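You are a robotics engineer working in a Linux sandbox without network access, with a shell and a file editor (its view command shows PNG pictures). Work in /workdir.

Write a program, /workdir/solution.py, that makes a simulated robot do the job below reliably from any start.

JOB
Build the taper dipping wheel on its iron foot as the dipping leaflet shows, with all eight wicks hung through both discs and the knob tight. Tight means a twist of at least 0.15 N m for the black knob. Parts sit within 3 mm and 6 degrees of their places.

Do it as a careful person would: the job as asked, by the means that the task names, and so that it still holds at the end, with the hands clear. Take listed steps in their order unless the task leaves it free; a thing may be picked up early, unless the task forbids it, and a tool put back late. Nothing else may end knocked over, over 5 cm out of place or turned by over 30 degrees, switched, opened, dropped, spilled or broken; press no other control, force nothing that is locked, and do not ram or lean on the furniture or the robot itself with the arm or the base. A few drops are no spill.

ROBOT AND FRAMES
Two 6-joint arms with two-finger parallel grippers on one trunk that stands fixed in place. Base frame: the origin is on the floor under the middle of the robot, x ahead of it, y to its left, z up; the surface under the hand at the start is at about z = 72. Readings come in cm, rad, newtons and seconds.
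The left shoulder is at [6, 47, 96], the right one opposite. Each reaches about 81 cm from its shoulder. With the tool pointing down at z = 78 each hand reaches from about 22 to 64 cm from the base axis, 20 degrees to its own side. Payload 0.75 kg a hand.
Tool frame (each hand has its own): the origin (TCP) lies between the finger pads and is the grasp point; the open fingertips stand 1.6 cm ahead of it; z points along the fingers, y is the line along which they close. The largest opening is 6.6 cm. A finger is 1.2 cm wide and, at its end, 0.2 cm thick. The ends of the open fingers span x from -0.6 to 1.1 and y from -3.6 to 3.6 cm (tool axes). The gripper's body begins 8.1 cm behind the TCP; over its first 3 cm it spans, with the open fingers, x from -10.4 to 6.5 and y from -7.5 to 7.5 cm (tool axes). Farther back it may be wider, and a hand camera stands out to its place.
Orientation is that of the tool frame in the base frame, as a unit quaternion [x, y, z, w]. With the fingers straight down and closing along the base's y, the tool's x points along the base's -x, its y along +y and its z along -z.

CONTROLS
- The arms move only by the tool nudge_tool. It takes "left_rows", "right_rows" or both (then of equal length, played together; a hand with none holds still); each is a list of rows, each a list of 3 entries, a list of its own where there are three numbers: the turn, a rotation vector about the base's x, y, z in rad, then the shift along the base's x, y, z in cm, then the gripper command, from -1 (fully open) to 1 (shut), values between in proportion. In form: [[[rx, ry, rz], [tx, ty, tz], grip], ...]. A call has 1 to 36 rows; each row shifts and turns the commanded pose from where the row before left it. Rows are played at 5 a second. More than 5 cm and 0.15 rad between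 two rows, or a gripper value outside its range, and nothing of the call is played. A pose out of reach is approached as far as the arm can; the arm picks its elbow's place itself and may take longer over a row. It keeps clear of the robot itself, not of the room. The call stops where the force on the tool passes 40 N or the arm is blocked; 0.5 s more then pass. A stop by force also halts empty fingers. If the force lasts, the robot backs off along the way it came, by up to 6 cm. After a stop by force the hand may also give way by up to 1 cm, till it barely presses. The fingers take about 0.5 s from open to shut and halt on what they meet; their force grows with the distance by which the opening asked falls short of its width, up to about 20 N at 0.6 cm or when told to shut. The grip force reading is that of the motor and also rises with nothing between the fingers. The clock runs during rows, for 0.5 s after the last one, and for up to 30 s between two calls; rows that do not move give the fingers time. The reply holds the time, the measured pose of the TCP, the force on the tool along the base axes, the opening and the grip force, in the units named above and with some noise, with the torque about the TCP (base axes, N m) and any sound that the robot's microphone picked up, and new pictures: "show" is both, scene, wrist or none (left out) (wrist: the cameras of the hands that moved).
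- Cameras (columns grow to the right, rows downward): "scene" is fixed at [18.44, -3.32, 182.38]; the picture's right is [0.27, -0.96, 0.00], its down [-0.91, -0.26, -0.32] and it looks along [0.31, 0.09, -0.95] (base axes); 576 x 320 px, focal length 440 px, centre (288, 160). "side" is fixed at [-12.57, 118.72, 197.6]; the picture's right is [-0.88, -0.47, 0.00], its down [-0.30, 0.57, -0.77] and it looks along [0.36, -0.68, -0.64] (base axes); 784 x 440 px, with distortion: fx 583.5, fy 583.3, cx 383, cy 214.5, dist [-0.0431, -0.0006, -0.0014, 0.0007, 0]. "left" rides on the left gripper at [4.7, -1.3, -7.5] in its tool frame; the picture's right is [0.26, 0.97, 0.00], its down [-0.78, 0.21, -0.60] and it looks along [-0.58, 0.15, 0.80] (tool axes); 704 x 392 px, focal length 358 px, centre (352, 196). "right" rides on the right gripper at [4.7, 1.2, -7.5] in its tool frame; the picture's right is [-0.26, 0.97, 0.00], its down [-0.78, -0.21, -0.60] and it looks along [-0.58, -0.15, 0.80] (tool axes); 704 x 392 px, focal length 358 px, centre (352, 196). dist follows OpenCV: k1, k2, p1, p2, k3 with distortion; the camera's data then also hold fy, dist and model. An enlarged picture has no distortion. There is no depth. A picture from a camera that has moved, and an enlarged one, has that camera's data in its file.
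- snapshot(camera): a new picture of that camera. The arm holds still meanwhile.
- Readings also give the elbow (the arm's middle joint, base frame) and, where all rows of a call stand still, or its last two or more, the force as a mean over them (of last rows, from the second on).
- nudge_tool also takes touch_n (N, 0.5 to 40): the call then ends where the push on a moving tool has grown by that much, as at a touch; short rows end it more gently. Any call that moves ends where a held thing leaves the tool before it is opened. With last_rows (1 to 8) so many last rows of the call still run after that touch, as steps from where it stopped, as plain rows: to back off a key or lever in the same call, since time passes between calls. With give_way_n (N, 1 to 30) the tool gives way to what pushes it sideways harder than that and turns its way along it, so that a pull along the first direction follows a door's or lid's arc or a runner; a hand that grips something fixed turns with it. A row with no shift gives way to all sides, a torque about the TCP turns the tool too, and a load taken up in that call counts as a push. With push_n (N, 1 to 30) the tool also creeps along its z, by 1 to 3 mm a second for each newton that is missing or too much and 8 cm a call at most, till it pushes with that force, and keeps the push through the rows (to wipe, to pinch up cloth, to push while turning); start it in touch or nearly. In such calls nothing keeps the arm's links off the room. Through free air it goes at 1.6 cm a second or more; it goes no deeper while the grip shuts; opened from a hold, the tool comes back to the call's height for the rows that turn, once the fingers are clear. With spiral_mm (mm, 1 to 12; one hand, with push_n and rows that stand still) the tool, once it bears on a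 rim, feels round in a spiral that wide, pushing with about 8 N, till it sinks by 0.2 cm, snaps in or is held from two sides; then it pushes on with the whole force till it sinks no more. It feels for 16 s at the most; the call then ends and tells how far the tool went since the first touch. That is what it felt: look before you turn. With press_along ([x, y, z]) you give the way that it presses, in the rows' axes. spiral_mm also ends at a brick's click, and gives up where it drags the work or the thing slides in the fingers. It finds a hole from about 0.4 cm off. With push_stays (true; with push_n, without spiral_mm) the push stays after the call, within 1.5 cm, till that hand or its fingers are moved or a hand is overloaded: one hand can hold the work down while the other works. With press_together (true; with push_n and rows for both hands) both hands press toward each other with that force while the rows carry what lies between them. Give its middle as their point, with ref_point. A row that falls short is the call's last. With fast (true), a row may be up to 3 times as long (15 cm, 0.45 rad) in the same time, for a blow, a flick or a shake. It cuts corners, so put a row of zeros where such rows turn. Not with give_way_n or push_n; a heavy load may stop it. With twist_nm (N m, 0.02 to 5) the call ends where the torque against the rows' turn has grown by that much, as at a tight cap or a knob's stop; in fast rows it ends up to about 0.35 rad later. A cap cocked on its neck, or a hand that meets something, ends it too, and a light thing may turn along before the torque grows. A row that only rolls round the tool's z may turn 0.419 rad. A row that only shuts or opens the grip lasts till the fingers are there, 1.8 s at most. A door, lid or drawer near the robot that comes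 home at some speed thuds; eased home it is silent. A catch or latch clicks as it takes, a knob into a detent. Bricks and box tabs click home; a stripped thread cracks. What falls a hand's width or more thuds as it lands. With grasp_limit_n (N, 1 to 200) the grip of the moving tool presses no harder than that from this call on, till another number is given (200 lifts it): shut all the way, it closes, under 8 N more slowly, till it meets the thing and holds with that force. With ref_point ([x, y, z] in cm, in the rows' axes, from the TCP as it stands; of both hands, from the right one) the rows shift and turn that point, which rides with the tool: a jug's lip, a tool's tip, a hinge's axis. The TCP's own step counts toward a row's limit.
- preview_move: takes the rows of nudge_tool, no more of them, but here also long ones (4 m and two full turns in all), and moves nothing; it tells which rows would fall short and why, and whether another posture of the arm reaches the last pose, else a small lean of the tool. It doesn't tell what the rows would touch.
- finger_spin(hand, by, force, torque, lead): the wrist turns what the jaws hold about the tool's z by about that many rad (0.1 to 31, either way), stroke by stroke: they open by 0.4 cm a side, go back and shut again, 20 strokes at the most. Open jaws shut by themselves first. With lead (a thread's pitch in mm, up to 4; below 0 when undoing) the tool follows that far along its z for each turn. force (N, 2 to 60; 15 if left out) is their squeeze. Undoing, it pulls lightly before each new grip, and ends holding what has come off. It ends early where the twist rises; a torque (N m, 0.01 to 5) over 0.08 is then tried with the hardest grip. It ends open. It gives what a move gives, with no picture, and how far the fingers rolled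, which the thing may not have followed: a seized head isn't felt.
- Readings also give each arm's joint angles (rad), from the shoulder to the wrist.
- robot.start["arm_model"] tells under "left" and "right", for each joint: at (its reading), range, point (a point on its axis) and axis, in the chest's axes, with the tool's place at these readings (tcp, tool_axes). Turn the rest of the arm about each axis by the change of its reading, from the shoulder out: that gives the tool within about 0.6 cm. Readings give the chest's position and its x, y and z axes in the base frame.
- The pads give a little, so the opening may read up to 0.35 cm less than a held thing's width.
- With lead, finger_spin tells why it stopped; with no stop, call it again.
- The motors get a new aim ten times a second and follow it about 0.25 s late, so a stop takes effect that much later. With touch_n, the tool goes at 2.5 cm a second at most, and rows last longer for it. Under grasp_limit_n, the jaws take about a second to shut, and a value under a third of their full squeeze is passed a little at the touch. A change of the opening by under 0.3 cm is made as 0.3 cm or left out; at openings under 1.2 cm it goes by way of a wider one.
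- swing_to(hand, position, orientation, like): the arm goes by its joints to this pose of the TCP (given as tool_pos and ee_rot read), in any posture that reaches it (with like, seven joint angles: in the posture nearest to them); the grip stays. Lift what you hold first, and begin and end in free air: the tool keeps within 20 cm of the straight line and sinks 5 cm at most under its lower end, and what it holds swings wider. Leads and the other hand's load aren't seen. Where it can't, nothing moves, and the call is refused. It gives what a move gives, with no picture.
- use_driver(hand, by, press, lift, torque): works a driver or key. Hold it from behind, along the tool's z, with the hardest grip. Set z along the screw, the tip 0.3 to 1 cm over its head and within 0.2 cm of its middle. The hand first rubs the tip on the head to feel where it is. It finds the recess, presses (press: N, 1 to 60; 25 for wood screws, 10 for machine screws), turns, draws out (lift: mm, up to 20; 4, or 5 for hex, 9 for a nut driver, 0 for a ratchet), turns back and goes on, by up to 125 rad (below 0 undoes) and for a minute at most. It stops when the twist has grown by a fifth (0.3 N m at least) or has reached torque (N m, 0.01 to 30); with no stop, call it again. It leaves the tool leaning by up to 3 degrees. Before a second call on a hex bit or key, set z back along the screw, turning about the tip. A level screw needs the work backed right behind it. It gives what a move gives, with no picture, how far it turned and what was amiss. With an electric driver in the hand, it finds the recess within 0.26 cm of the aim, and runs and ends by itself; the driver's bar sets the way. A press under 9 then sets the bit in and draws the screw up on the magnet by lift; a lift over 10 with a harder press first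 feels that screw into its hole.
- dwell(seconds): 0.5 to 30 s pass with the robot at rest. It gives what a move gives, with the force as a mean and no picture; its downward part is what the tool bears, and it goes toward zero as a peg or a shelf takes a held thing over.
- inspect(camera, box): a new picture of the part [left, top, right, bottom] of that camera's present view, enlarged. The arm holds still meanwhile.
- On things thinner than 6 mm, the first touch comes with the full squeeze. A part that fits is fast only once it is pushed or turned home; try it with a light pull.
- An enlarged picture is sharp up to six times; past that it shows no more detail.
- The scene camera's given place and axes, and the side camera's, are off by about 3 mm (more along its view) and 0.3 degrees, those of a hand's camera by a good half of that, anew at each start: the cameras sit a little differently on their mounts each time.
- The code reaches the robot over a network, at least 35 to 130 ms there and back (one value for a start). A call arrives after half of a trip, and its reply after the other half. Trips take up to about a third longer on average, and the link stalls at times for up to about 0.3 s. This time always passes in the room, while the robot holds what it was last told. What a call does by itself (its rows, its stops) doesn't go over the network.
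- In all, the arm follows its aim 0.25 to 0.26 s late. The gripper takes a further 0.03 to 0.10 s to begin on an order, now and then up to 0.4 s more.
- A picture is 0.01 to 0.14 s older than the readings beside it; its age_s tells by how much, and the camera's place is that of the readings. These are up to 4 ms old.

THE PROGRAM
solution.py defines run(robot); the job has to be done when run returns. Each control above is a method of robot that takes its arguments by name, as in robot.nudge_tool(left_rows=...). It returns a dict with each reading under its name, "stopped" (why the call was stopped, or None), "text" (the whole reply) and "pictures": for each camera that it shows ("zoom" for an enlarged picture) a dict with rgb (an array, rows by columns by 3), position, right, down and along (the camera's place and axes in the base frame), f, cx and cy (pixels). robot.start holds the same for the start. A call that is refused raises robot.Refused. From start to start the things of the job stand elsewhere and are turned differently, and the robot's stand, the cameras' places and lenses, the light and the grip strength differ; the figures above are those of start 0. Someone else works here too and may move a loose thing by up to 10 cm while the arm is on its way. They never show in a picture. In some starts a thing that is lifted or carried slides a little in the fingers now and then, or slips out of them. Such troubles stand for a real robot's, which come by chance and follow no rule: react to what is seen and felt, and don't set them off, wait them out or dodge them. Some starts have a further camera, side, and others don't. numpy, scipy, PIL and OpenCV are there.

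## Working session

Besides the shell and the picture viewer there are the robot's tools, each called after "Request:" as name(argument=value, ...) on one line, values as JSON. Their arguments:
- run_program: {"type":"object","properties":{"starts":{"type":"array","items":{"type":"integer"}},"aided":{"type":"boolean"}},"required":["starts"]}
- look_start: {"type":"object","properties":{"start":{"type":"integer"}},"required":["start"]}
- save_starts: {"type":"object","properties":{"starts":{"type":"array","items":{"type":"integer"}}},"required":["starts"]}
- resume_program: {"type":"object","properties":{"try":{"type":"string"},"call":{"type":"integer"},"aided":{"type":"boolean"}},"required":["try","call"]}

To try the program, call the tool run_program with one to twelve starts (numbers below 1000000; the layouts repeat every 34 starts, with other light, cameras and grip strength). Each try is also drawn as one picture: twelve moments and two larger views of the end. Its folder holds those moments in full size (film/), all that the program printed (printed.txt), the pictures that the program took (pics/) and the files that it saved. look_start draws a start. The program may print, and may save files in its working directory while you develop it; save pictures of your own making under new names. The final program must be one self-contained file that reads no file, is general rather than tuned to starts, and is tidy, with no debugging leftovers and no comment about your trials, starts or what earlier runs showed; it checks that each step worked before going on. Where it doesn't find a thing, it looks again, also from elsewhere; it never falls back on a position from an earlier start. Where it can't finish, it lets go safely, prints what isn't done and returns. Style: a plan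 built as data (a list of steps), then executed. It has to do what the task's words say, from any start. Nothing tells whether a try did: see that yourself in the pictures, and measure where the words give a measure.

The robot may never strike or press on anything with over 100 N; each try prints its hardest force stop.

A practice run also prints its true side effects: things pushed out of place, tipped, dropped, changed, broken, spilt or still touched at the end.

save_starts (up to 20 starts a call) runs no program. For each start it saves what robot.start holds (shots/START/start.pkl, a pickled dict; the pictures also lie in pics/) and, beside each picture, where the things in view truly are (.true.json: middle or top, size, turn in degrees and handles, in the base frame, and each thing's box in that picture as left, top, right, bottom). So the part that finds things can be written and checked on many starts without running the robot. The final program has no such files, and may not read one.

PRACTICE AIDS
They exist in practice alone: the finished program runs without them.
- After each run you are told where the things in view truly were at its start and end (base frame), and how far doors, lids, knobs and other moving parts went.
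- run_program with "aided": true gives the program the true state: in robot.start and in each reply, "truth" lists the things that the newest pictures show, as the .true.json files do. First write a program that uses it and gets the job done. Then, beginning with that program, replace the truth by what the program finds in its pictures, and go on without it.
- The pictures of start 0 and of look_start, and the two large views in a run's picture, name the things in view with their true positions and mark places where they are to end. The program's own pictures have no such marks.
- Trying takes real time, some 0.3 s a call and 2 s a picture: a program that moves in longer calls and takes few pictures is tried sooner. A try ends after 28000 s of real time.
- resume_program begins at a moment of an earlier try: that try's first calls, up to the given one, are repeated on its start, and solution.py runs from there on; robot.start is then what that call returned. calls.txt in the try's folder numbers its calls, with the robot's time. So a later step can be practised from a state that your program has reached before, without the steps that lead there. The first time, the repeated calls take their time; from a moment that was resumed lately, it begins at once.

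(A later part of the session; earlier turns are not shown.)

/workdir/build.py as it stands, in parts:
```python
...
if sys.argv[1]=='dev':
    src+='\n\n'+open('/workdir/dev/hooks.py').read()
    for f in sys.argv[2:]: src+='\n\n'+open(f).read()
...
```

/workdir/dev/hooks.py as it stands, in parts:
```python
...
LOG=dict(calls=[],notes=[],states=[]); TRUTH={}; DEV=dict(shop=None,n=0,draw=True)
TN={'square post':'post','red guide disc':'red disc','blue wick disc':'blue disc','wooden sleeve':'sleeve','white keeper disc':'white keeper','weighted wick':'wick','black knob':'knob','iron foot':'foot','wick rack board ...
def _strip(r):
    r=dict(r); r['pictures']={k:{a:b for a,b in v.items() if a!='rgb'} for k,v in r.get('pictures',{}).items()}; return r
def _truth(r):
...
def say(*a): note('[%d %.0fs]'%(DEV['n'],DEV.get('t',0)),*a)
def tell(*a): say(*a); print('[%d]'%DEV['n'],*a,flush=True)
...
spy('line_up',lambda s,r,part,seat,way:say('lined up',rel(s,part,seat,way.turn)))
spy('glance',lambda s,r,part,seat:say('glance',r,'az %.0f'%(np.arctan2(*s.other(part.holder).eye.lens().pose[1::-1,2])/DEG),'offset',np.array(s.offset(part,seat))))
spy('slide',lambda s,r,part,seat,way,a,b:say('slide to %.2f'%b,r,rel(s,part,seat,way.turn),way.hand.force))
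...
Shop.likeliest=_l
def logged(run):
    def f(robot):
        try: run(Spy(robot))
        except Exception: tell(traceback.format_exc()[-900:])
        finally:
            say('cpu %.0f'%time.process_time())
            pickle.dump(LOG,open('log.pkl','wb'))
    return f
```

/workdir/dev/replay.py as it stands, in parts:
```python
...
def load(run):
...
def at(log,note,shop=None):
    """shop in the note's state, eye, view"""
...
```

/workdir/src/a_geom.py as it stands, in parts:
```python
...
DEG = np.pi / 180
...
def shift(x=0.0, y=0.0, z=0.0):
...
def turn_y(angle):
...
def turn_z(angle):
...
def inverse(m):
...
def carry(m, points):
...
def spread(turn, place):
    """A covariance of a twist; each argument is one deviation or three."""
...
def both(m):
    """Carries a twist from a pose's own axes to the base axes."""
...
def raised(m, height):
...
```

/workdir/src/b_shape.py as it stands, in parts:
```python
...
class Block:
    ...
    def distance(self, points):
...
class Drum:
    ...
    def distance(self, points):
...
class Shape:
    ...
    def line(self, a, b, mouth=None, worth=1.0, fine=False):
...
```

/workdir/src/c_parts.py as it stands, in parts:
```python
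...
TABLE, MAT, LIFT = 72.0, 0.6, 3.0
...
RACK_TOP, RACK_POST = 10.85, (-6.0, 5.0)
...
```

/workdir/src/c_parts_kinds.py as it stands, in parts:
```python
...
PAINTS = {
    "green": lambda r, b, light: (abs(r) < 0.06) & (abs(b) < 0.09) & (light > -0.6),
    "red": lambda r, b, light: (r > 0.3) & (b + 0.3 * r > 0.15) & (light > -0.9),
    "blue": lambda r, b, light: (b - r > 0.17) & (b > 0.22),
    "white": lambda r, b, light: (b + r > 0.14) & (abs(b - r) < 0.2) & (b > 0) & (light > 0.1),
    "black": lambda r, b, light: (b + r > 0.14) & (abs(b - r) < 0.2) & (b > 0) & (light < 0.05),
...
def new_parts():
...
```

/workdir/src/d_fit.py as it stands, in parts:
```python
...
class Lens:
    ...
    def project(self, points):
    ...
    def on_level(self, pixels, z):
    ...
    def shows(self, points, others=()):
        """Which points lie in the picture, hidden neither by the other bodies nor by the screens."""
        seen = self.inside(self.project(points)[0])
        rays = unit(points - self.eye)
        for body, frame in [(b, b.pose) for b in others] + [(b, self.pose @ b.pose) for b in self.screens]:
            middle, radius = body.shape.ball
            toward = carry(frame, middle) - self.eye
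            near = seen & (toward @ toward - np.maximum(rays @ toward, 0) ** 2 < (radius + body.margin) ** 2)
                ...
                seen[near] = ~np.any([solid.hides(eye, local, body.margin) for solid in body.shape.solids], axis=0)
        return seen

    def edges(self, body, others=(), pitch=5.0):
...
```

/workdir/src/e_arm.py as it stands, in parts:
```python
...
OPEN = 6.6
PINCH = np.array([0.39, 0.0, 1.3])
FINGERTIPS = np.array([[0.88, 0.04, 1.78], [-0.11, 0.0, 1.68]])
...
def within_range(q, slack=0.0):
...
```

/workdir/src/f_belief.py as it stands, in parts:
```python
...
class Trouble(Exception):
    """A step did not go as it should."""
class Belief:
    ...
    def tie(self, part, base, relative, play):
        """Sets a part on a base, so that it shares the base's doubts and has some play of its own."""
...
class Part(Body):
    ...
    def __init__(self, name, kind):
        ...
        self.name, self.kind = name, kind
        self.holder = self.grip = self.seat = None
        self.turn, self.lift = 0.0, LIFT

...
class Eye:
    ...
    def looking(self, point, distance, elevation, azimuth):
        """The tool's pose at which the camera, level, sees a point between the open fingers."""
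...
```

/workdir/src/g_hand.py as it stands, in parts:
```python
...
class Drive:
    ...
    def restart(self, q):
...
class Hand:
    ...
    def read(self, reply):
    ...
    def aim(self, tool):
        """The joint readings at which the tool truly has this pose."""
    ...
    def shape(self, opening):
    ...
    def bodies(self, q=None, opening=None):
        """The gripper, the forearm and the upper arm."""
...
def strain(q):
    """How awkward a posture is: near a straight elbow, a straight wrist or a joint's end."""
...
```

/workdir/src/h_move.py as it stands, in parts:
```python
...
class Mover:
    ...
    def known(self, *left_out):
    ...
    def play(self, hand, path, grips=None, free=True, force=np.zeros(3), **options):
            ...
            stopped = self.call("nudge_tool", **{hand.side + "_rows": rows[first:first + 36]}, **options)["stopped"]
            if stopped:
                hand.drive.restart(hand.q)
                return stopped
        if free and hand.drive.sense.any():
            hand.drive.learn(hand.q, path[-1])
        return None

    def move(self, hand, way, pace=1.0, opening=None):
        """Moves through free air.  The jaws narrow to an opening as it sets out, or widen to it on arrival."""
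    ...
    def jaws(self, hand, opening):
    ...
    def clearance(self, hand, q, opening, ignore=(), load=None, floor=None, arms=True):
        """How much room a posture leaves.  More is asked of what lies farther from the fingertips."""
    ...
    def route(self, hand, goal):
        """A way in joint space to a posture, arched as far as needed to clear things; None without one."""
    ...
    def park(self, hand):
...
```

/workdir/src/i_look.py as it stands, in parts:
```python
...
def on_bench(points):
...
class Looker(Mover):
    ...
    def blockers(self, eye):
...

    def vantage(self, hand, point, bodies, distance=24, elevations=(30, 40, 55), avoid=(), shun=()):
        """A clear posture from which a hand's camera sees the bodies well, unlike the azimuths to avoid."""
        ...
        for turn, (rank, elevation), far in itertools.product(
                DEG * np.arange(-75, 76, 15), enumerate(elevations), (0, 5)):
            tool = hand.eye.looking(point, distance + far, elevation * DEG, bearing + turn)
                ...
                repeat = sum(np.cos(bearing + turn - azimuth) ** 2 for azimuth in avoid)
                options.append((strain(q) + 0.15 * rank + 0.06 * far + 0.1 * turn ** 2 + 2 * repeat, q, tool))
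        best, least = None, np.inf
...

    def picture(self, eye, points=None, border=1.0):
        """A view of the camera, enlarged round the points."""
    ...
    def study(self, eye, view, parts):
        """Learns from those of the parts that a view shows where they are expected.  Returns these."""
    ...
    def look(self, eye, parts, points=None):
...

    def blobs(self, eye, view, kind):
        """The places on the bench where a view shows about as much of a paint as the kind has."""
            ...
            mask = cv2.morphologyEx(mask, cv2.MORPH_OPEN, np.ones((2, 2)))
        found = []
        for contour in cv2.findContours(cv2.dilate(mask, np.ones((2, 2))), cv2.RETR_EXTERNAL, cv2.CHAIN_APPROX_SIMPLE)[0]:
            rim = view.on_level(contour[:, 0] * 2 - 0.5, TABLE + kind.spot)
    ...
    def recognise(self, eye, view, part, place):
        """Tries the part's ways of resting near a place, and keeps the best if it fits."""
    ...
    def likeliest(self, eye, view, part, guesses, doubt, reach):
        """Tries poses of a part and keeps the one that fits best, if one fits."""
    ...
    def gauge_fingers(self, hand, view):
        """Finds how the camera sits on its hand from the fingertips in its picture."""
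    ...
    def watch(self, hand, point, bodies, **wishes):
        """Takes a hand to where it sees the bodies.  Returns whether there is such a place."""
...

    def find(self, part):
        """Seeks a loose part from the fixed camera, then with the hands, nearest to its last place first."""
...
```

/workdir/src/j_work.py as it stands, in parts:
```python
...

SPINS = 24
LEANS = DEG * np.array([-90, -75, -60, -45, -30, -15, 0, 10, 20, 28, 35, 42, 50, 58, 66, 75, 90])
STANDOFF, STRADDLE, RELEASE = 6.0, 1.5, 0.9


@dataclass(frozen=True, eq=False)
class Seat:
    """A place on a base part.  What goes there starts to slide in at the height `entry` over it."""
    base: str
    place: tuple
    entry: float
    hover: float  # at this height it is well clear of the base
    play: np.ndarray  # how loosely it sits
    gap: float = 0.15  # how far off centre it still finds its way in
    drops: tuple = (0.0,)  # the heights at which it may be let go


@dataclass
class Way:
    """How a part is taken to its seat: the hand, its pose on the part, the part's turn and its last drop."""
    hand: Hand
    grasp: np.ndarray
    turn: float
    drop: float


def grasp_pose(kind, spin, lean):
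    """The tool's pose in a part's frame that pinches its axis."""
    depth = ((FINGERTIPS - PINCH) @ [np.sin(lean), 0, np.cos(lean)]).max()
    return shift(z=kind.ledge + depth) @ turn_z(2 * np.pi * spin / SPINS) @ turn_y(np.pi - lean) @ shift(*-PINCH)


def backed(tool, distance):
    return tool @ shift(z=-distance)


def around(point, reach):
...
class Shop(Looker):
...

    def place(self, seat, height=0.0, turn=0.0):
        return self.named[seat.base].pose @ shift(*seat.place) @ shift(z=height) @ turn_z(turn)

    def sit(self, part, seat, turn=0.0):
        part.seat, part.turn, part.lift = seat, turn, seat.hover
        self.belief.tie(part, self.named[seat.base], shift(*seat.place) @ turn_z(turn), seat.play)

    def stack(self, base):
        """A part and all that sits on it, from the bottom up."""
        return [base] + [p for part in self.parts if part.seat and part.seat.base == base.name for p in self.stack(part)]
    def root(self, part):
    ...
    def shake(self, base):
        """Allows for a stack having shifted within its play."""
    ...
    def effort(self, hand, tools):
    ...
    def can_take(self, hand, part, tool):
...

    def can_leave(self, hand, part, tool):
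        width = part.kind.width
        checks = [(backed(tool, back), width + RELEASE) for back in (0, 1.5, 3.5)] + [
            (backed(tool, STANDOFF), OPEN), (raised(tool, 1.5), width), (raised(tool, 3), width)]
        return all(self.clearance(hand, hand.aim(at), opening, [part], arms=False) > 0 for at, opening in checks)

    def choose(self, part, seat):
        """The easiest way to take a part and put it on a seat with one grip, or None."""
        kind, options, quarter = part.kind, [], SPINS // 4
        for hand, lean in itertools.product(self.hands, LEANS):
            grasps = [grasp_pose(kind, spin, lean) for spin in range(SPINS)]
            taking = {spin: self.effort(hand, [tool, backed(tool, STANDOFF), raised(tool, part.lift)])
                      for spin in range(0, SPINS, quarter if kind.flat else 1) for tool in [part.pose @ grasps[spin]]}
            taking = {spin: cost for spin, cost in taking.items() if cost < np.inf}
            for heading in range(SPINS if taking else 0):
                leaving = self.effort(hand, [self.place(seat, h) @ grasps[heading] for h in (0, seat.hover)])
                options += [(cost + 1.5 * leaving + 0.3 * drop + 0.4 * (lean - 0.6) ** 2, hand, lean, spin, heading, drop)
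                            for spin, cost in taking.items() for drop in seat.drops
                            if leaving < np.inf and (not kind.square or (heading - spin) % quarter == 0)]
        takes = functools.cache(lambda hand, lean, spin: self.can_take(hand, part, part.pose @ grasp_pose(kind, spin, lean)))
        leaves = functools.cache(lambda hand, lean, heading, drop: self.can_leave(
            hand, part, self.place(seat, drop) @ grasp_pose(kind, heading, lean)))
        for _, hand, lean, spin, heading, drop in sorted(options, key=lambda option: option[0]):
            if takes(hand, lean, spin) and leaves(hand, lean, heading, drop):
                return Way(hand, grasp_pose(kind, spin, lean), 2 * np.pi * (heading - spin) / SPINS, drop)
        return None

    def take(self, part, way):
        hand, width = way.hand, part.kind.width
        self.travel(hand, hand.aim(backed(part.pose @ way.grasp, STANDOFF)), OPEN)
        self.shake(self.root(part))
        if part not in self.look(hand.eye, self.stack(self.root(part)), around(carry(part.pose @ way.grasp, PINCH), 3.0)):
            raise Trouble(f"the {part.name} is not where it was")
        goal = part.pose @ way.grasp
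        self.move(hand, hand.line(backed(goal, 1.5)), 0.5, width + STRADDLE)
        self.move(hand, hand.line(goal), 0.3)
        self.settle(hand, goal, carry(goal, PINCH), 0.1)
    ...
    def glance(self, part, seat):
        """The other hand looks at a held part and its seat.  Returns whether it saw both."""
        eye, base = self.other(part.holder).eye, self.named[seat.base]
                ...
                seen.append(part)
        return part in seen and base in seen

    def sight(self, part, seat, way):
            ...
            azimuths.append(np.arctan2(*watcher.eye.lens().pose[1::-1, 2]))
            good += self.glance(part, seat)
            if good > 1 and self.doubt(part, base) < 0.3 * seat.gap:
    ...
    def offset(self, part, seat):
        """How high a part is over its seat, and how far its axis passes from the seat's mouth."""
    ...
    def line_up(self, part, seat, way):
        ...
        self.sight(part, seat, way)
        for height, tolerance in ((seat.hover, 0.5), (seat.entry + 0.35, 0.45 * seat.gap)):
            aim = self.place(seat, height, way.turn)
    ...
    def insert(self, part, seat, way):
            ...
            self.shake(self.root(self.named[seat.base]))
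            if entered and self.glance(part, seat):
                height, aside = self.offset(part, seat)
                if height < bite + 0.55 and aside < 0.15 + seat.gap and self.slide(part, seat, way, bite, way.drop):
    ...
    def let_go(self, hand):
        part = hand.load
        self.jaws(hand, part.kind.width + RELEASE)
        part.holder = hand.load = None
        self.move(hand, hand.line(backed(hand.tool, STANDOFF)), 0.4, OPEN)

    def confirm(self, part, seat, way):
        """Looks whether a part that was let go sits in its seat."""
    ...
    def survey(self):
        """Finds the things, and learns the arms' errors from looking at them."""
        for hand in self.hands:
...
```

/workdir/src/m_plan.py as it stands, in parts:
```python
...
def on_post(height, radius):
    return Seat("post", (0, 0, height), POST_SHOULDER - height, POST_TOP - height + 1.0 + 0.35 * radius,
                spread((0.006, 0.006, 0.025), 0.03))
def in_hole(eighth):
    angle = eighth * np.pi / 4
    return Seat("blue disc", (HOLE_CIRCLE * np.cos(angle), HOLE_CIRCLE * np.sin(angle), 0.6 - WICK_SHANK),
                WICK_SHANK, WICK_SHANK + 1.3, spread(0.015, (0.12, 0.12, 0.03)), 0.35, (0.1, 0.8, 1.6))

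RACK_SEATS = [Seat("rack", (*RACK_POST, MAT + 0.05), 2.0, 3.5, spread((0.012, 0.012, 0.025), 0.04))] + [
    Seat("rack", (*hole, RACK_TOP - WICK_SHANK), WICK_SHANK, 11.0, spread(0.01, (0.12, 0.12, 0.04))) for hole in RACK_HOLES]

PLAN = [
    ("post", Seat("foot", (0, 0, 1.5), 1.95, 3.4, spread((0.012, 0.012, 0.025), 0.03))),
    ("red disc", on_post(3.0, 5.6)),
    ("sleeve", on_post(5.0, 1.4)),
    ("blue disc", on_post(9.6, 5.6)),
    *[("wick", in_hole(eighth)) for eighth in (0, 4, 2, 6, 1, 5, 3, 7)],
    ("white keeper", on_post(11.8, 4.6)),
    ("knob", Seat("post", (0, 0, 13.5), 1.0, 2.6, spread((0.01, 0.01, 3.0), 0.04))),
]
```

```bash
cd /workdir && tail -22 runs/011_start7/say.txt; echo ------; sed -n '/WAY post/,$p' runs/011_start4/say.txt | grep -v "^      " | cut -c1-150 | head -120; echo -----; sed -n '/WAY post/,$p' runs/011_start1/say.txt | grep -v "^      " | cut -c1-150 | head -30
```

```text
         ~~~^^^^^^^^^^^^
  File "solution.py", line 1768, in run
    shop.fit_part(part,seat)
    ~~~~~~~~~~~~~^^^^^^^^^^^
  File "solution.py", line 1594, in fit_part
    self.insert(part, seat, way)
    ~~~~~~~~~~~^^^^^^^^^^^^^^^^^
  File "solution.py", line 1563, in insert
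    self.line_up(part, seat, way)
    ~~~~~~~~~~~~^^^^^^^^^^^^^^^^^
  File "solution.py", line 1738, in f
    r=old(s,*a,**k); after(s,r,*a,**k); return r
  File "solution.py", line 1554, in line_up
    self.sight(part, seat, way)
    ~~~~~~~~~~^^^^^^^^^^^^^^^^^
  File "solution.py", line 1738, in f
    r=old(s,*a,**k); after(s,r,*a,**k); return r
  File "solution.py", line 1535, in sight
    raise Trouble(f"the {part.name} cannot be seen over its seat")
<run_path>.Trouble: the post cannot be seen over its seat

[36 47s] cpu 7
------
[31 28s] WAY post left lean 28 drop 0.0
[33 34s] study left reach 0.63 0.1s
[38 42s] took post 1.32
[42 54s] study right reach 0.72 0.1s
[42 54s] glance True az 79 offset [3.21 0.08]
[44 56s] study right reach 0.32 0.1s
[44 56s] glance True az 79 offset [3.22 0.08]
[44 56s] sighted doubt 0.041 rel [-0.09  0.02  3.22] rot [-0.3 -0.2 -0.6]
[46 58s] lined up rel [-0.01 -0.06  2.22] rot [-0.1 -0.1 -0.1]
[47 60s] slide to 0.75 True rel [ 0.06 -0.01  0.76] rot [ 0.1  0.1 -0.1] [ 3.2 -2.   1.9]
[48 60s] study right reach 0.40 0.1s
[48 60s] glance True az 79 offset [0.79 0.12]
[49 62s] slide to 0.00 True rel [0.14 0.07 0.09] rot [ 0.2 -0.  -0.3] [-0.1  0.5  3.2]
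[52 66s] study left reach 0.48 0.1s
[52 66s] CONFIRMED post rel [ 0.03 -0.    0.01] rot [0.1 0.  0.5] err [-0.09 -0.08 -0.03] yaw -0.0 tilt 0.2/0
[52 66s] WAY red disc right lean 28 drop 0.0
[54 72s] study right reach 0.37 0.1s
[58 79s] took red disc 2.86
[62 93s] study left reach 0.58 0.1s
[62 93s] glance True az -109 offset [14.06  0.1 ]
[64 99s] study left reach 0.44 0.1s
[64 99s] glance True az -19 offset [14.06  0.11]
[64 99s] sighted doubt 0.034 rel [-0.11 -0.1  14.06] rot [ 1.  -0.1  4.6]
[65 101s] lined up rel [ 0.    0.05 10.62] rot [ 0.1 -0.2  0.2]
[66 102s] slide to 9.20 True rel [-0.04  0.04  9.21] rot [ 0.1 -0.2  0. ] [0.5 1.  3.5]
[67 102s] study left reach 0.45 0.1s
[67 102s] glance True az -19 offset [9.2  0.02]
[71 111s] slide to 0.00 True rel [ 0.07 -0.04  0.03] rot [ 0.1 -0.3  0.2] [1.5 1.5 2.6]
[74 115s] study right reach 0.43 0.1s
[74 115s] CONFIRMED red disc rel [ 0.02 -0.   -0.  ] rot [-0.1 -0.   0.1] err [-0.02 -0.15  0.02] yaw -0.8 tilt 0.2/0
[74 115s] WAY sleeve right lean 28 drop 0.0
[76 120s] study right reach 0.38 0.0s
[80 127s] took sleeve 2.62
[84 140s] study left reach 0.56 0.1s
[84 140s] glance True az -109 offset [10.73  0.08]
[86 145s] study left reach 0.42 0.1s
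[86 145s] glance True az -34 offset [10.71  0.06]
[86 145s] sighted doubt 0.034 rel [-0.04  0.04 10.71] rot [0.1 0.1 0.3]
[87 147s] lined up rel [0.02 0.06 8.76] rot [ 0.1  0.1 -0.1]
[88 149s] slide to 7.20 True rel [-0.04 -0.    7.23] rot [ 0.2  0.2 -0. ] [-0.1  1.8  2.4]
[89 149s] study left reach 0.45 0.1s
[89 149s] glance True az -34 offset [7.25 0.03]
[92 156s] slide to 0.00 True rel [0.03 0.04 0.02] rot [ 0.  -0.2  0.2] [0.9 2.2 4.5]
[95 160s] study right reach 0.45 0.1s
[95 160s] CONFIRMED sleeve rel [-0.    0.04 -0.  ] rot [ 0.3 -0.  -0. ] err [-0.12 -0.12  0.01] yaw -0.9 tilt 0.3/0
[95 160s] WAY blue disc right lean 28 drop 0.0
[97 165s] study right reach 0.31 0.1s
[101 172s] took blue disc 2.87
[105 188s] study left reach 0.55 0.2s
[105 188s] glance True az -109 offset [7.88 0.06]
[107 193s] study left reach 0.45 0.2s
[107 193s] glance True az -19 offset [7.9  0.08]
[107 193s] sighted doubt 0.031 rel [-0.09 -0.05  7.9 ] rot [ 0.4 -0.2  0.5]
[113 200s] lined up rel [-0.11  0.1   4.19] rot [ 0.2  0.2 -0.2]
[114 202s] slide to 2.60 True rel [-0.04  0.02  2.58] rot [-0.1  0.1 -0.2] [0.5 1.4 2.5]
[115 202s] study left reach 0.54 0.1s
[115 202s] glance False az -19 offset [2.6  0.08]
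[118 210s] study left reach 0.54 0.2s
[118 210s] glance True az -109 offset [7.72 0.14]
[120 216s] study left reach 0.45 0.1s
[120 216s] glance True az -19 offset [7.74 0.12]
[120 216s] sighted doubt 0.030 rel [-0.07  0.08  7.74] rot [ 0.3 -0.2 -0.3]
[124 221s] lined up rel [-0.05  0.03  4.13] rot [ 0.3 -0.2  0.1]
[125 223s] slide to 2.60 True rel [-0.06 -0.04  2.49] rot [-0.3  0.  -0.1] [1.1 1.1 2.6]
[126 223s] study left reach 0.53 0.1s
[126 223s] glance False az -19 offset [2.53 0.08]
[129 231s] study left reach 0.54 0.2s
[129 231s] glance True az -109 offset [7.62 0.05]
[131 237s] study left reach 0.45 0.2s
[131 237s] glance True az -19 offset [7.66 0.08]
[131 237s] sighted doubt 0.030 rel [-0.06 -0.02  7.66] rot [-0.3  0.1 -0.3]
[137 244s] lined up rel [-0.05 -0.07  4.19] rot [-0.2  0.  -0.1]
[138 246s] slide to 2.60 True rel [-0.05 -0.05  2.57] rot [ 0.1 -0.2 -0. ] [-0.7 -0.8  2.4]
[139 246s] study left reach 0.53 0.1s
[139 246s] glance False az -19 offset [2.61 0.07]
[142 254s] study left reach 0.54 0.1s
[142 254s] glance True az -108 offset [8.01 0.25]
[144 260s] study left reach 0.45 0.1s
[144 260s] glance True az -18 offset [8.04 0.29]
[144 260s] sighted doubt 0.031 rel [-0.21 -0.18  8.04] rot [-0.2  0.  -0. ]
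[148 265s] lined up rel [-0.01  0.03  4.18] rot [-0.   0.1  0.1]
[149 266s] slide to 2.60 True rel [-0.06 -0.03  2.64] rot [ 0.  -0.1  0.1] [1.  0.5 2. ]
[150 266s] study left reach 0.53 0.2s
[150 266s] glance False az -18 offset [2.67 0.08]
[151 269s] Traceback (most recent call last):
  File "solution.py", line 1756, in f
    try: run(Spy(robot))
  File "solution.py", line 1768, in run
    shop.fit_part(part,seat)
    ~~~~~~~~~~~~~^^^^^^^^^^^
  File "solution.py", line 1594, in fit_part
    self.insert(part, seat, way)
    ~~~~~~~~~~~^^^^^^^^^^^^^^^^^
  File "solution.py", line 1573, in insert
    raise Trouble(f"the {part.name} does not go in")
<run_path>.Trouble: the blue disc does not go in

[151 269s] cpu 28
-----
[38 39s] WAY post left lean 28 drop 0.0
[40 44s] study left reach 0.74 0.3s
[44 51s] took post 1.33
[47 60s] study right reach 0.71 0.1s
[47 60s] glance True az 79 offset [3.64 0.44]
[49 61s] study right reach 0.31 0.1s
[49 61s] glance True az 80 offset [3.64 0.45]
[49 61s] sighted doubt 0.040 rel [ 0.28 -0.3   3.64] rot [-0.5 -1.1  1.1]
[54 66s] lined up rel [-0.05 -0.04  2.33] rot [-0.1  0.1 -0.1]
[55 68s] slide to 0.75 True rel [-0.02 -0.04  0.76] rot [ 0.  -0.1 -0.2] [ 1.1 -1.8  1.3]
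[56 68s] study right reach 0.39 0.1s
[56 68s] glance True az 80 offset [0.81 0.12]
[57 70s] slide to 0.00 True rel [-0.07 -0.12  0.04] rot [-0.1  0.  -0.5] [ 1.6 -2.3  3. ]
[60 74s] study left reach 0.46 0.1s
[60 74s] CONFIRMED post rel [ 0.01 -0.01 -0.01] rot [-0.1 -0.2  0.2] err [-0.18  0.32 -0.04] yaw 1.5 tilt 0.1/0
[60 74s] WAY red disc right lean 28 drop 0.0
[62 77s] study right reach 0.35 0.1s
[67 85s] took red disc 2.85
[69 91s] STOPPED stopped in row 6 (right hand): the held thing left the tool; the commanded pose is now the measured one
[69 91s] SOUND ['heard: thud']
[69 91s] (Spy(robot))
  File "solution.py", line 1768, in run
    shop.fit_part(part,seat)
    ~~~~~~~~~~~~~^^^^^^^^^^^
  File "solution.py", line 1594, in fit_part
    self.insert(part, seat, way)
    ~~~~~~~~~~~^^^^^^^^^^^^^^^^^
  File "solution.py", line 1561, in insert
    self.travel(hand, hand.aim(self.place(seat, seat.hover, way.turn) @ inverse(part.grip)))
    ~~~~~~~~~~~^^^^^^^^^^^^^^^^^^^^^^^^^^^^^^^^^^^^^^^^^^^^^^^^^^^^^^^^^^^^^^^^^^^^^^^^^^^^^
```

```bash
cd /workdir && sed -n '/WAY post/,/Traceback/p' runs/011_start7/say.txt | cut -c1-150 | head; cat > /tmp/a.py <<'E'
exec(open('/workdir/dev/replay.py').read())
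log=load('011_start4')
n=[n for n in log['notes'] if n['n']==42][0]
shop,eye,view=at(log,n)
part=shop.named['post']; seat=PLAN[0][1]; hand=shop.right
print(shop.left.tool.round(2), hand.tool.round(2))
middle=(part.middle+shop.place(seat,seat.entry)[:3,3])/2
bearing=np.arctan2(*(middle-hand.linkage.base)[1::-1])
for el in (30,40,55):
  for turn in np.arange(-75,76,15):
    tool=hand.eye.looking(middle,24,el*DEG,bearing+turn*DEG); q=hand.aim(tool)
    if not within_range(q): print(el,turn,'range',q.round(2)); continue
    g=hand.bodies(q,OPEN)[0]; skin=carry(g.pose,g.shape.skin)
    print(el,turn,'az %.0f'%(bearing/DEG+turn),'strain %.2f'%strain(q),'clear %.1f'%shop.clearance(hand,q,OPEN,arms=False),'shun %.1f'%min(b.shape.distance(carry(inverse(b.pose),skin)).min() for b in shop.left.bodies()),shop.route(hand,q) is not None)
E
python3 /tmp/a.py
```

```text
[29 28s] WAY post left lean 58 drop 0.0
[31 34s] study left reach 0.77 0.1s
      rack         ok  share 0.89 n 148 moved [-0.1   0.01 -0.  ] 0.0deg  err [-0.64 -0.13  0.03] yaw -0.2 tilt 0.1/0
      post         ok  share 0.81 n 145 moved [-0.13  0.04  0.04] 2.8deg  err [-0.66  0.01  0.03] yaw 2.5 tilt 0.7/0
[35 41s] took post 1.31
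[36 47s] Traceback (most recent call last):
[[ 0.01  1.   -0.   47.07]
 [ 0.88 -0.01 -0.47  0.15]
 [-0.47  0.   -0.89 88.43]
 [ 0.    0.    0.    1.  ]] [[  0.07  -1.     0.05  43.24]
 [ -0.96  -0.05   0.27 -18.15]
 [ -0.27  -0.07  -0.96  88.31]
 [  0.     0.     0.     1.  ]]
30 -75 range [ 1.18  1.23  0.19 -0.26  1.69  1.34]
30 -60 az -11 strain 0.05 clear 5.0 shun 0.0 True
30 -45 az 4 strain 0.04 clear 5.0 shun -0.1 True
30 -30 az 19 strain 0.02 clear 5.0 shun 1.2 True
30 -15 az 34 strain 0.00 clear 5.0 shun 0.6 True
30 0 az 49 strain 0.00 clear 5.0 shun 1.6 True
30 15 az 64 strain 0.02 clear 5.0 shun 1.5 True
30 30 az 79 strain 0.05 clear 5.0 shun 2.3 True
30 45 az 94 strain 0.07 clear 5.0 shun 2.0 True
30 60 az 109 strain 0.10 clear 5.0 shun 1.3 False
30 75 range [ 0.53  1.16  0.32  0.31  1.63 -1.85]
40 -75 range [ 1.1   1.18  0.19 -0.09  1.73  1.28]
40 -60 az -11 strain 0.11 clear 5.0 shun -1.1 True
40 -45 az 4 strain 0.02 clear 5.0 shun -1.5 True
40 -30 az 19 strain 0.01 clear 5.0 shun -1.4 True
40 -15 az 34 strain 0.00 clear 5.0 shun -0.9 True
40 0 az 49 strain 0.00 clear 5.0 shun -0.9 True
40 15 az 64 strain 0.01 clear 5.0 shun -0.6 True
40 30 az 79 strain 0.03 clear 5.0 shun -0.7 True
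40 45 az 94 strain 0.05 clear 5.0 shun -1.1 True
40 60 az 109 strain 0.14 clear 5.0 shun -1.6 True
40 75 range [ 0.61  1.18  0.19  0.14  1.73 -1.78]
55 -75 range [0.97 1.13 0.19 0.18 1.79 1.21]
55 -60 range [0.96 1.08 0.29 0.17 1.79 0.94]
55 -45 az 4 strain 0.50 clear 4.7 shun -2.7 False
55 -30 az 19 strain 0.16 clear 4.3 shun -2.4 False
55 -15 az 34 strain 0.06 clear 5.0 shun -2.2 False
55 0 az 49 strain 0.04 clear 5.0 shun -2.0 False
55 15 az 64 strain 0.07 clear 5.0 shun -2.1 False
55 30 az 79 strain 0.18 clear 5.0 shun -2.2 False
55 45 az 94 strain 0.52 clear 4.7 shun -2.2 False
55 60 range [ 0.75  1.07  0.3  -0.11  1.79 -1.43]
55 75 range [ 0.74  1.13  0.19 -0.13  1.8  -1.71]
```

```bash
cd /workdir && cat > /tmp/ed.py <<'E'
def sub(f,a,b,c=1):
    f='/workdir/'+f
    s=open(f).read(); assert s.count(a)>=1,(f,a); open(f,'w').write(s.replace(a,b) if c==0 else s.replace(a,b,c))
def cut(f,a,b,new):
    """replace from marker a up to (not including) marker b"""
    f='/workdir/'+f
    s=open(f).read(); i=s.index(a); j=len(s) if b is None else s.index(b,i+1); open(f,'w').write(s[:i]+new+s[j:])
E
python3 - <<'E'
exec(open('/tmp/ed.py').read())
f='src/i_look.py'
sub(f,"enumerate(elevations), (0, 5)):","enumerate(elevations), (0, 5, 11, 18)):")
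sub(f,"0.15 * rank + 0.06 * far","0.15 * rank + 0.04 * far")
sub(f,"distance=24, elevations=(30, 40, 55)","distance=24, elevations=(30, 22, 40, 55)")
cut(f,"    def blobs(","        found = []\n",'''    def paints(self, eye, view, *paints):
        """The points of the bench in a coarse view, and for each paint a mask of where it shows."""
        rgb = cv2.resize(view.rgb, None, fx=0.5, fy=0.5, interpolation=cv2.INTER_AREA) + 8
        pixels = np.dstack(np.meshgrid(np.arange(rgb.shape[1]), np.arange(rgb.shape[0]))) * 2 + 0.5
        ground = view.on_level(pixels, TABLE + MAT + 0.15)
        free = view.shows(ground.reshape(-1, 3), self.blockers(eye)).reshape(rgb.shape[:2])
        bench = free & on_bench(ground)
        if bench.sum() < 500:
            return [ground] + [np.zeros(free.shape, np.uint8) for _ in paints]
        tones = np.log(np.dstack([rgb[..., 0] / rgb[..., 1], rgb[..., 2] / rgb[..., 1], rgb.mean(2)]))
        dullness = tones[bench][:, :2].max(1)
        tones -= np.median(tones[bench][dullness < np.percentile(dullness, 25)], axis=0)
        return [ground] + [np.uint8(PAINTS[paint](*tones.transpose(2, 0, 1)) & free) for paint in paints]

    def bare_spots(self, radius):
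        """Places where the fixed camera sees nothing but table within a radius."""
        view = self.picture(self.scene)
        ground, green = self.paints(self.scene, view, "green")
        room = cv2.distanceTransform(cv2.medianBlur(green, 3), cv2.DIST_L2, 3) * 2 * view.project(ground)[1] / view.f
        cells = np.unique(np.round(ground[(room > radius + 0.7) & on_bench(ground)][:, :2]), axis=0)
        return np.c_[cells, np.full(len(cells), TABLE)]

    def blobs(self, eye, view, kind):
        """The places on the bench where a view shows about as much of a paint as the kind has."""
        ground, green, mask = self.paints(eye, view, "green", kind.paint)
        top = ground[cv2.erode(green, np.ones((4, 4))) > 0][:, :2]
        top = cv2.convexHull(np.float32(top)) if len(top) > 50 else None
        if kind.area[0] > 4:
            mask = cv2.morphologyEx(mask, cv2.MORPH_OPEN, np.ones((2, 2)))
''')
cut(f,"    def find(",None,'''    def free_hands(self, point):
        """The empty hands that can get near a point, the nearer one first."""
        hands = sorted(self.hands, key=lambda hand: np.linalg.norm(hand.linkage.base - point))
        return [hand for hand in hands if not hand.load and np.linalg.norm(hand.linkage.base - point) < 95]

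    def find(self, part, last=None):
        """Seeks a loose part with the hands' cameras, nearest to its last place first."""
        part.pose, part.seat, part.lift = None, None, LIFT
        spots = [np.array([x, y, TABLE]) for x in (46, 32, 62) for y in (0, -24, 26, -42, 44)]
        if last is not None:
            last = np.r_[last[:2], TABLE]
            spots = sorted(spots + [last], key=lambda spot: np.linalg.norm(spot - last))
        for elevations in ((60, 70, 50), (40, 30)):
            for spot in spots:
                for hand in self.free_hands(spot)[:1 + (abs(spot[1]) < 15)]:
                    if self.watch(hand, spot, [], distance=40, elevations=elevations):
                        view = self.picture(hand.eye)
                        self.study(hand.eye, view, self.known())
                        if self.spot(hand.eye, view, part):
                            return
        raise Trouble(f"the {part.name} is nowhere to be seen")
''')
f='src/h_move.py'
sub(f,'''            if stopped:
                hand.drive.restart(hand.q)
                return stopped
''','''            if stopped:
                hand.drive.restart(hand.q)
            if hand.load and hand.opening < hand.load.kind.width - 0.7:
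                raise Trouble(f"the {hand.load.name} has slipped out")
            if stopped:
                return stopped
''')
sub('src/f_belief.py',"self.holder = self.grip = self.seat = None","self.holder = self.grip = self.seat = self.home = None")

f='src/j_work.py'
cut(f,'@dataclass(frozen=True, eq=False)\nclass Seat','def backed','''@dataclass(frozen=True, eq=False)
class Seat:
    """A pose on a base part, or on the table.  What goes there starts to slide in at the height `entry` over it."""
    base: str
    pose: np.ndarray
    entry: float
    hover: float  # at this height it is well clear of the base
    play: np.ndarray = None  # how loosely it sits
    gap: float = 0.15  # how far off centre it still finds its way in
    drops: tuple = (0.0,)  # the heights at which it may be let go
    threaded: bool = False


@dataclass
class Way:
    """How a part is taken to its seat: the hand, its pose on the part, the part's turn and its last drop."""
    hand: Hand
    grasp: np.ndarray
    turn: float
    drop: float
    cost: float


def grasp_pose(kind, lean):
    """The tool's pose in a part's frame that pinches its axis."""
    depth = ((FINGERTIPS - PINCH) @ [np.sin(lean), 0, np.cos(lean)]).max()
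    return shift(z=kind.ledge + depth) @ turn_y(np.pi - lean) @ shift(*-PINCH)


''')
cut(f,'    def place(','    def stack(','''    def place(self, seat, height=0.0, turn=0.0):
        base = self.named[seat.base].pose if seat.base else np.eye(4)
        return base @ raised(seat.pose, height) @ turn_z(turn)

    def sit(self, part, seat, turn=0.0):
        part.seat, part.turn, part.lift = seat, turn, seat.hover
        self.belief.tie(part, self.named[seat.base], seat.pose @ turn_z(turn), seat.play)

''')
cut(f,'    def can_leave(','    def take(','''    def can_leave(self, hand, part, tool):
        width = part.kind.width
        checks = [(backed(tool, back), width + RELEASE) for back in (0, 1.5, 3.5)] + [
            (backed(tool, STANDOFF), OPEN), (raised(tool, 1.5), width), (raised(tool, 3), width)]
        return all(self.clearance(hand, hand.aim(at), opening, [part], floor=TABLE - 0.2, arms=False) > 0
                   for at, opening in checks)

    def choose(self, part, seat, leans=LEANS):
        """The easiest way to take a part, unless it is held, and to put it on a seat with one grip; or None."""
        kind, options, quarter = part.kind, [], SPINS // 4
        fit = quarter if kind.square and seat.base else 1

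        def grasp(lean, spin):
            return turn_z(spin * SPIN) @ (inverse(part.grip) if part.holder else grasp_pose(kind, lean))

        for hand, lean in [(part.holder, 0.0)] if part.holder else itertools.product(self.hands, leans):
            taking = {0: 0.0} if part.holder else {
                spin: self.effort(hand, [tool, backed(tool, STANDOFF), raised(tool, part.lift)])
                for spin in range(0, SPINS, quarter if kind.flat else 1) for tool in [part.pose @ grasp(lean, spin)]}
            taking = {spin: cost for spin, cost in taking.items() if cost < np.inf}
            leaving = np.array([self.effort(hand, [self.place(seat, h) @ grasp(lean, heading) for h in (0, seat.hover)])
                                for heading in range(SPINS if taking else 0)])
            if seat.threaded:
                leaving = leaving + sum(np.minimum(np.roll(leaving, k), 1.5) for k in range(-4, 5)) / 2
            options += [(cost + 1.5 * leaving[heading] + 0.3 * drop + 0.4 * (lean - 0.6) ** 2, hand, lean, spin, heading, drop)
                        for heading in np.flatnonzero(leaving < np.inf) for spin, cost in taking.items()
                        for drop in seat.drops if (heading - spin) % fit == 0]
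        takes = functools.cache(lambda hand, lean, spin: self.can_take(hand, part, part.pose @ grasp(lean, spin)))
        leaves = functools.cache(lambda hand, lean, heading, drop: self.can_leave(
            hand, part, self.place(seat, drop) @ grasp(lean, heading)))
        for cost, hand, lean, spin, heading, drop in sorted(options, key=lambda option: option[0]):
            if (part.holder or takes(hand, lean, spin)) and leaves(hand, lean, heading, drop):
                return Way(hand, grasp(lean, spin), (heading - spin) * SPIN, drop, cost)
        return None

''')
sub(f,"SPINS = 24\n","SPINS = 24\nSPIN = 2 * np.pi / SPINS\n")
sub(f,'''Returns whether it saw both."""''','''Returns the parts that it saw."""''')
sub(f,"        return part in seen and base in seen\n","        return seen\n")
sub(f,"good += self.glance(part, seat)","good += {part, base} <= set(self.glance(part, seat))")
sub(f,"0.45 * seat.gap)","0.55 * seat.gap)")
sub(f,'''            if entered and self.glance(part, seat):
''','''            seen = self.glance(part, seat) if entered else []
            if part in seen and len(seen) > 1:
''')
sub(f,'''        part = hand.load
        self.jaws(hand, part.kind.width + RELEASE)
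        part.holder = hand.load = None
''','''        part = hand.load
        part.holder = hand.load = None
        self.jaws(hand, part.kind.width + RELEASE)
''')
cut(f,"    def confirm(",None,'''    def sees(self, part):
        """Whether a part shows where it is believed to be, in the view of an empty hand."""
        for hand in self.free_hands(part.middle):
            if self.watch(hand, part.middle, [part], distance=30, elevations=(45, 35, 55)):
                self.shake(self.root(part))
                if part in self.look(hand.eye, self.stack(self.root(part)), carry(part.pose, part.shape.corners)):
                    return True
        return False

    def confirm(self, part, seat, way):
        """Looks whether a part that was let go sits in its seat."""
        self.sit(part, seat, way.turn)
        self.shake(self.root(part))
        near = around(carry(part.pose @ way.grasp, PINCH), 5.0)
        if part not in self.look(way.hand.eye, self.stack(self.root(part)), near) and not self.sees(part):
            raise Trouble(f"the {part.name} is not in its seat")
''')
E
cat > src/l_job.py <<'E'


# ---------------------------------------------------------------- the steps, and what is done when they go wrong

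ATTEMPTS = 7


class Builder(Shop):
    """Works through the plan."""

    def survey(self):
        """Finds the things, and learns the arms' errors from looking at them."""
        for hand in self.hands:
            self.gauge_fingers(hand, hand.eye.view(self.robot.start["pictures"][hand.side]))
        for hand in self.hands:
            self.park(hand)
        view = self.picture(self.scene)
        self.spot(self.scene, view, self.named["leaflet"])
        for name in ("foot", "rack", "red disc", "blue disc", "white keeper", "sleeve", "knob"):
            if not self.spot(self.scene, view, self.named[name]):
                self.find(self.named[name])
            if name == "rack":
                for part, seat in zip([p for p in self.parts if p.name in ("post", "wick")], RACK_SEATS):
                    part.home = seat
                    self.sit(part, seat)
        for hand, names in ((self.right, ("foot", "blue disc", "white keeper")), (self.left, ("foot", "knob", "rack"))):
            for part in map(self.named.get, names):
                if self.watch(hand, part.middle, [part], distance=36, elevations=(55, 45, 65)):
                    self.look(hand.eye, [part])
                    self.study(hand.eye, self.picture(hand.eye), [p for p in self.known() if p.name != "wick"])

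    def fetch(self, part, seat):
        """Gets a part into a hand that can put it on its seat."""
        way = self.choose(part, seat)
        if way is None:
            raise Trouble(f"no grip takes the {part.name} to its seat")
        if not part.holder:
            self.take(part, way)
        return way

    def withdraw(self, hand):
        if hand.load:
            if self.clearance(hand, hand.q, hand.opening, load=(hand.load, hand.load.grip)) < 0:
                self.move(hand, hand.line(raised(hand.tool, hand.load.lift)), 0.3)
        elif self.clearance(hand, hand.q, OPEN) < 0.3:
            self.jaws(hand, min(hand.opening + RELEASE, OPEN))
            self.move(hand, hand.line(backed(hand.tool, STANDOFF)), 0.4, OPEN)
        else:
            self.jaws(hand, OPEN)

    def lodged(self, part, seat):
        """Looks whether a part is in a seat, or stuck on its way in."""
        base = self.named[seat.base]
        guesses = [self.place(seat, height) for height in np.arange(0, seat.entry + 0.5, 0.6)]
        for hand in self.free_hands(base.middle):
            self.sit(part, seat)
            if self.watch(hand, part.middle, [part], distance=30, elevations=(40, 30, 50)):
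                view = self.picture(hand.eye, np.vstack([carry(guess, part.shape.corners) for guess in guesses]), 2.0)
                part.pose = part.seat = None
                self.study(hand.eye, view, self.stack(self.root(base)))
                if self.likeliest(hand.eye, view, part, guesses, spread(0.04, 0.25), 0.45):
                    height = self.offset(part, seat)[0]
                    part.lift = seat.hover - height
                    if height < 0.3:
                        self.sit(part, seat)
                    return True
        part.pose = part.seat = None
        return False

    def recover(self, part, seat):
        """Clears the hands, and finds out anew where the part and the stacks are."""
        last, hand = part.middle if part.pose is not None else None, part.holder
        if hand and hand.opening < part.kind.width - 0.7:
            part.holder = hand.load = part.pose = None
        for hand in self.hands:
            self.withdraw(hand)
        for base in (self.named["foot"], self.named["rack"]):
            if not self.sees(base):
                self.find(base, base.middle)
                self.shake(base)
        if part.holder:
            return
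        near = [s for s in (seat, part.home) if s and last is not None and np.hypot(*(self.place(s)[:3, 3] - last)[:2]) < 11]
        if not any(self.lodged(part, s) for s in near):
            self.find(part, last)

    def fit(self, name, seat):
        """Puts one part on its seat, whatever happens on the way."""
        part = next(p for p in self.parts if p.name == name and self.root(p).name != "foot")
        for attempt in range(ATTEMPTS):
            try:
                if attempt:
                    self.recover(part, seat)
                if part.seat is not seat:
                    way = self.fetch(part, seat)
                    self.insert(part, seat, way)
                    self.let_go(way.hand)
                    self.confirm(part, seat, way)
                return
            except Trouble as trouble:
                print(f"{name}: {trouble}")
        raise Trouble(f"the {name} could not be fitted")
E
python3 - <<'E'
exec(open('/tmp/ed.py').read())
f='src/m_plan.py'
sub(f,'Seat("post", (0, 0, height),','Seat("post", shift(z=height),')
sub(f,'Seat("blue disc", (HOLE','Seat("blue disc", shift(HOLE')
sub(f,'Seat("rack", (*RACK_POST','Seat("rack", shift(*RACK_POST')
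sub(f,'Seat("rack", (*hole','Seat("rack", shift(*hole')
sub(f,'Seat("foot", (0, 0, 1.5)','Seat("foot", shift(z=1.5)')
sub(f,'Seat("post", (0, 0, 13.5), 1.0, 2.6, spread((0.01, 0.01, 3.0), 0.04))','Seat("post", shift(z=13.5), 1.0, 2.6, spread((0.01, 0.01, 0.1), 0.04), threaded=True)')
f='dev/hooks.py'
sub(f,"say('glance',r,","say('glance',part in r,len(r),")
sub(f,"def logged(run):","_print=print\ndef print(*a,**k):\n    if 'file' in k or k: return _print(*a,**k)\n    say('PRINT',*a); _print('[%d]'%DEV['n'],*a)\ndef logged(run):")
sub(f,"tell(traceback.format_exc()[-900:])","say(traceback.format_exc()); _print(traceback.format_exc()[-400:])")
E
cat > dev/x_b.py <<'E'
def run(robot):
    shop=Builder(robot,new_parts()); shop.survey()
    for name,seat in PLAN[:-1]: shop.fit(name,seat)
    tell('done')
E
cat > dev/sm.sh <<'E'
#!/bin/bash
# sm.sh RUN [pattern]: short summary of a try
grep -E "${2:-WAY|PRINT|STOPPED|SOUND|CONFIRMED|likeliest|Error|Trouble|recognise.*(left|right)|False}" /workdir/runs/$1/say.txt | cut -c1-${3:-170}
E
chmod +x dev/sm.sh; python3 build.py dev dev/x_b.py
```

```text
1887 lines
```

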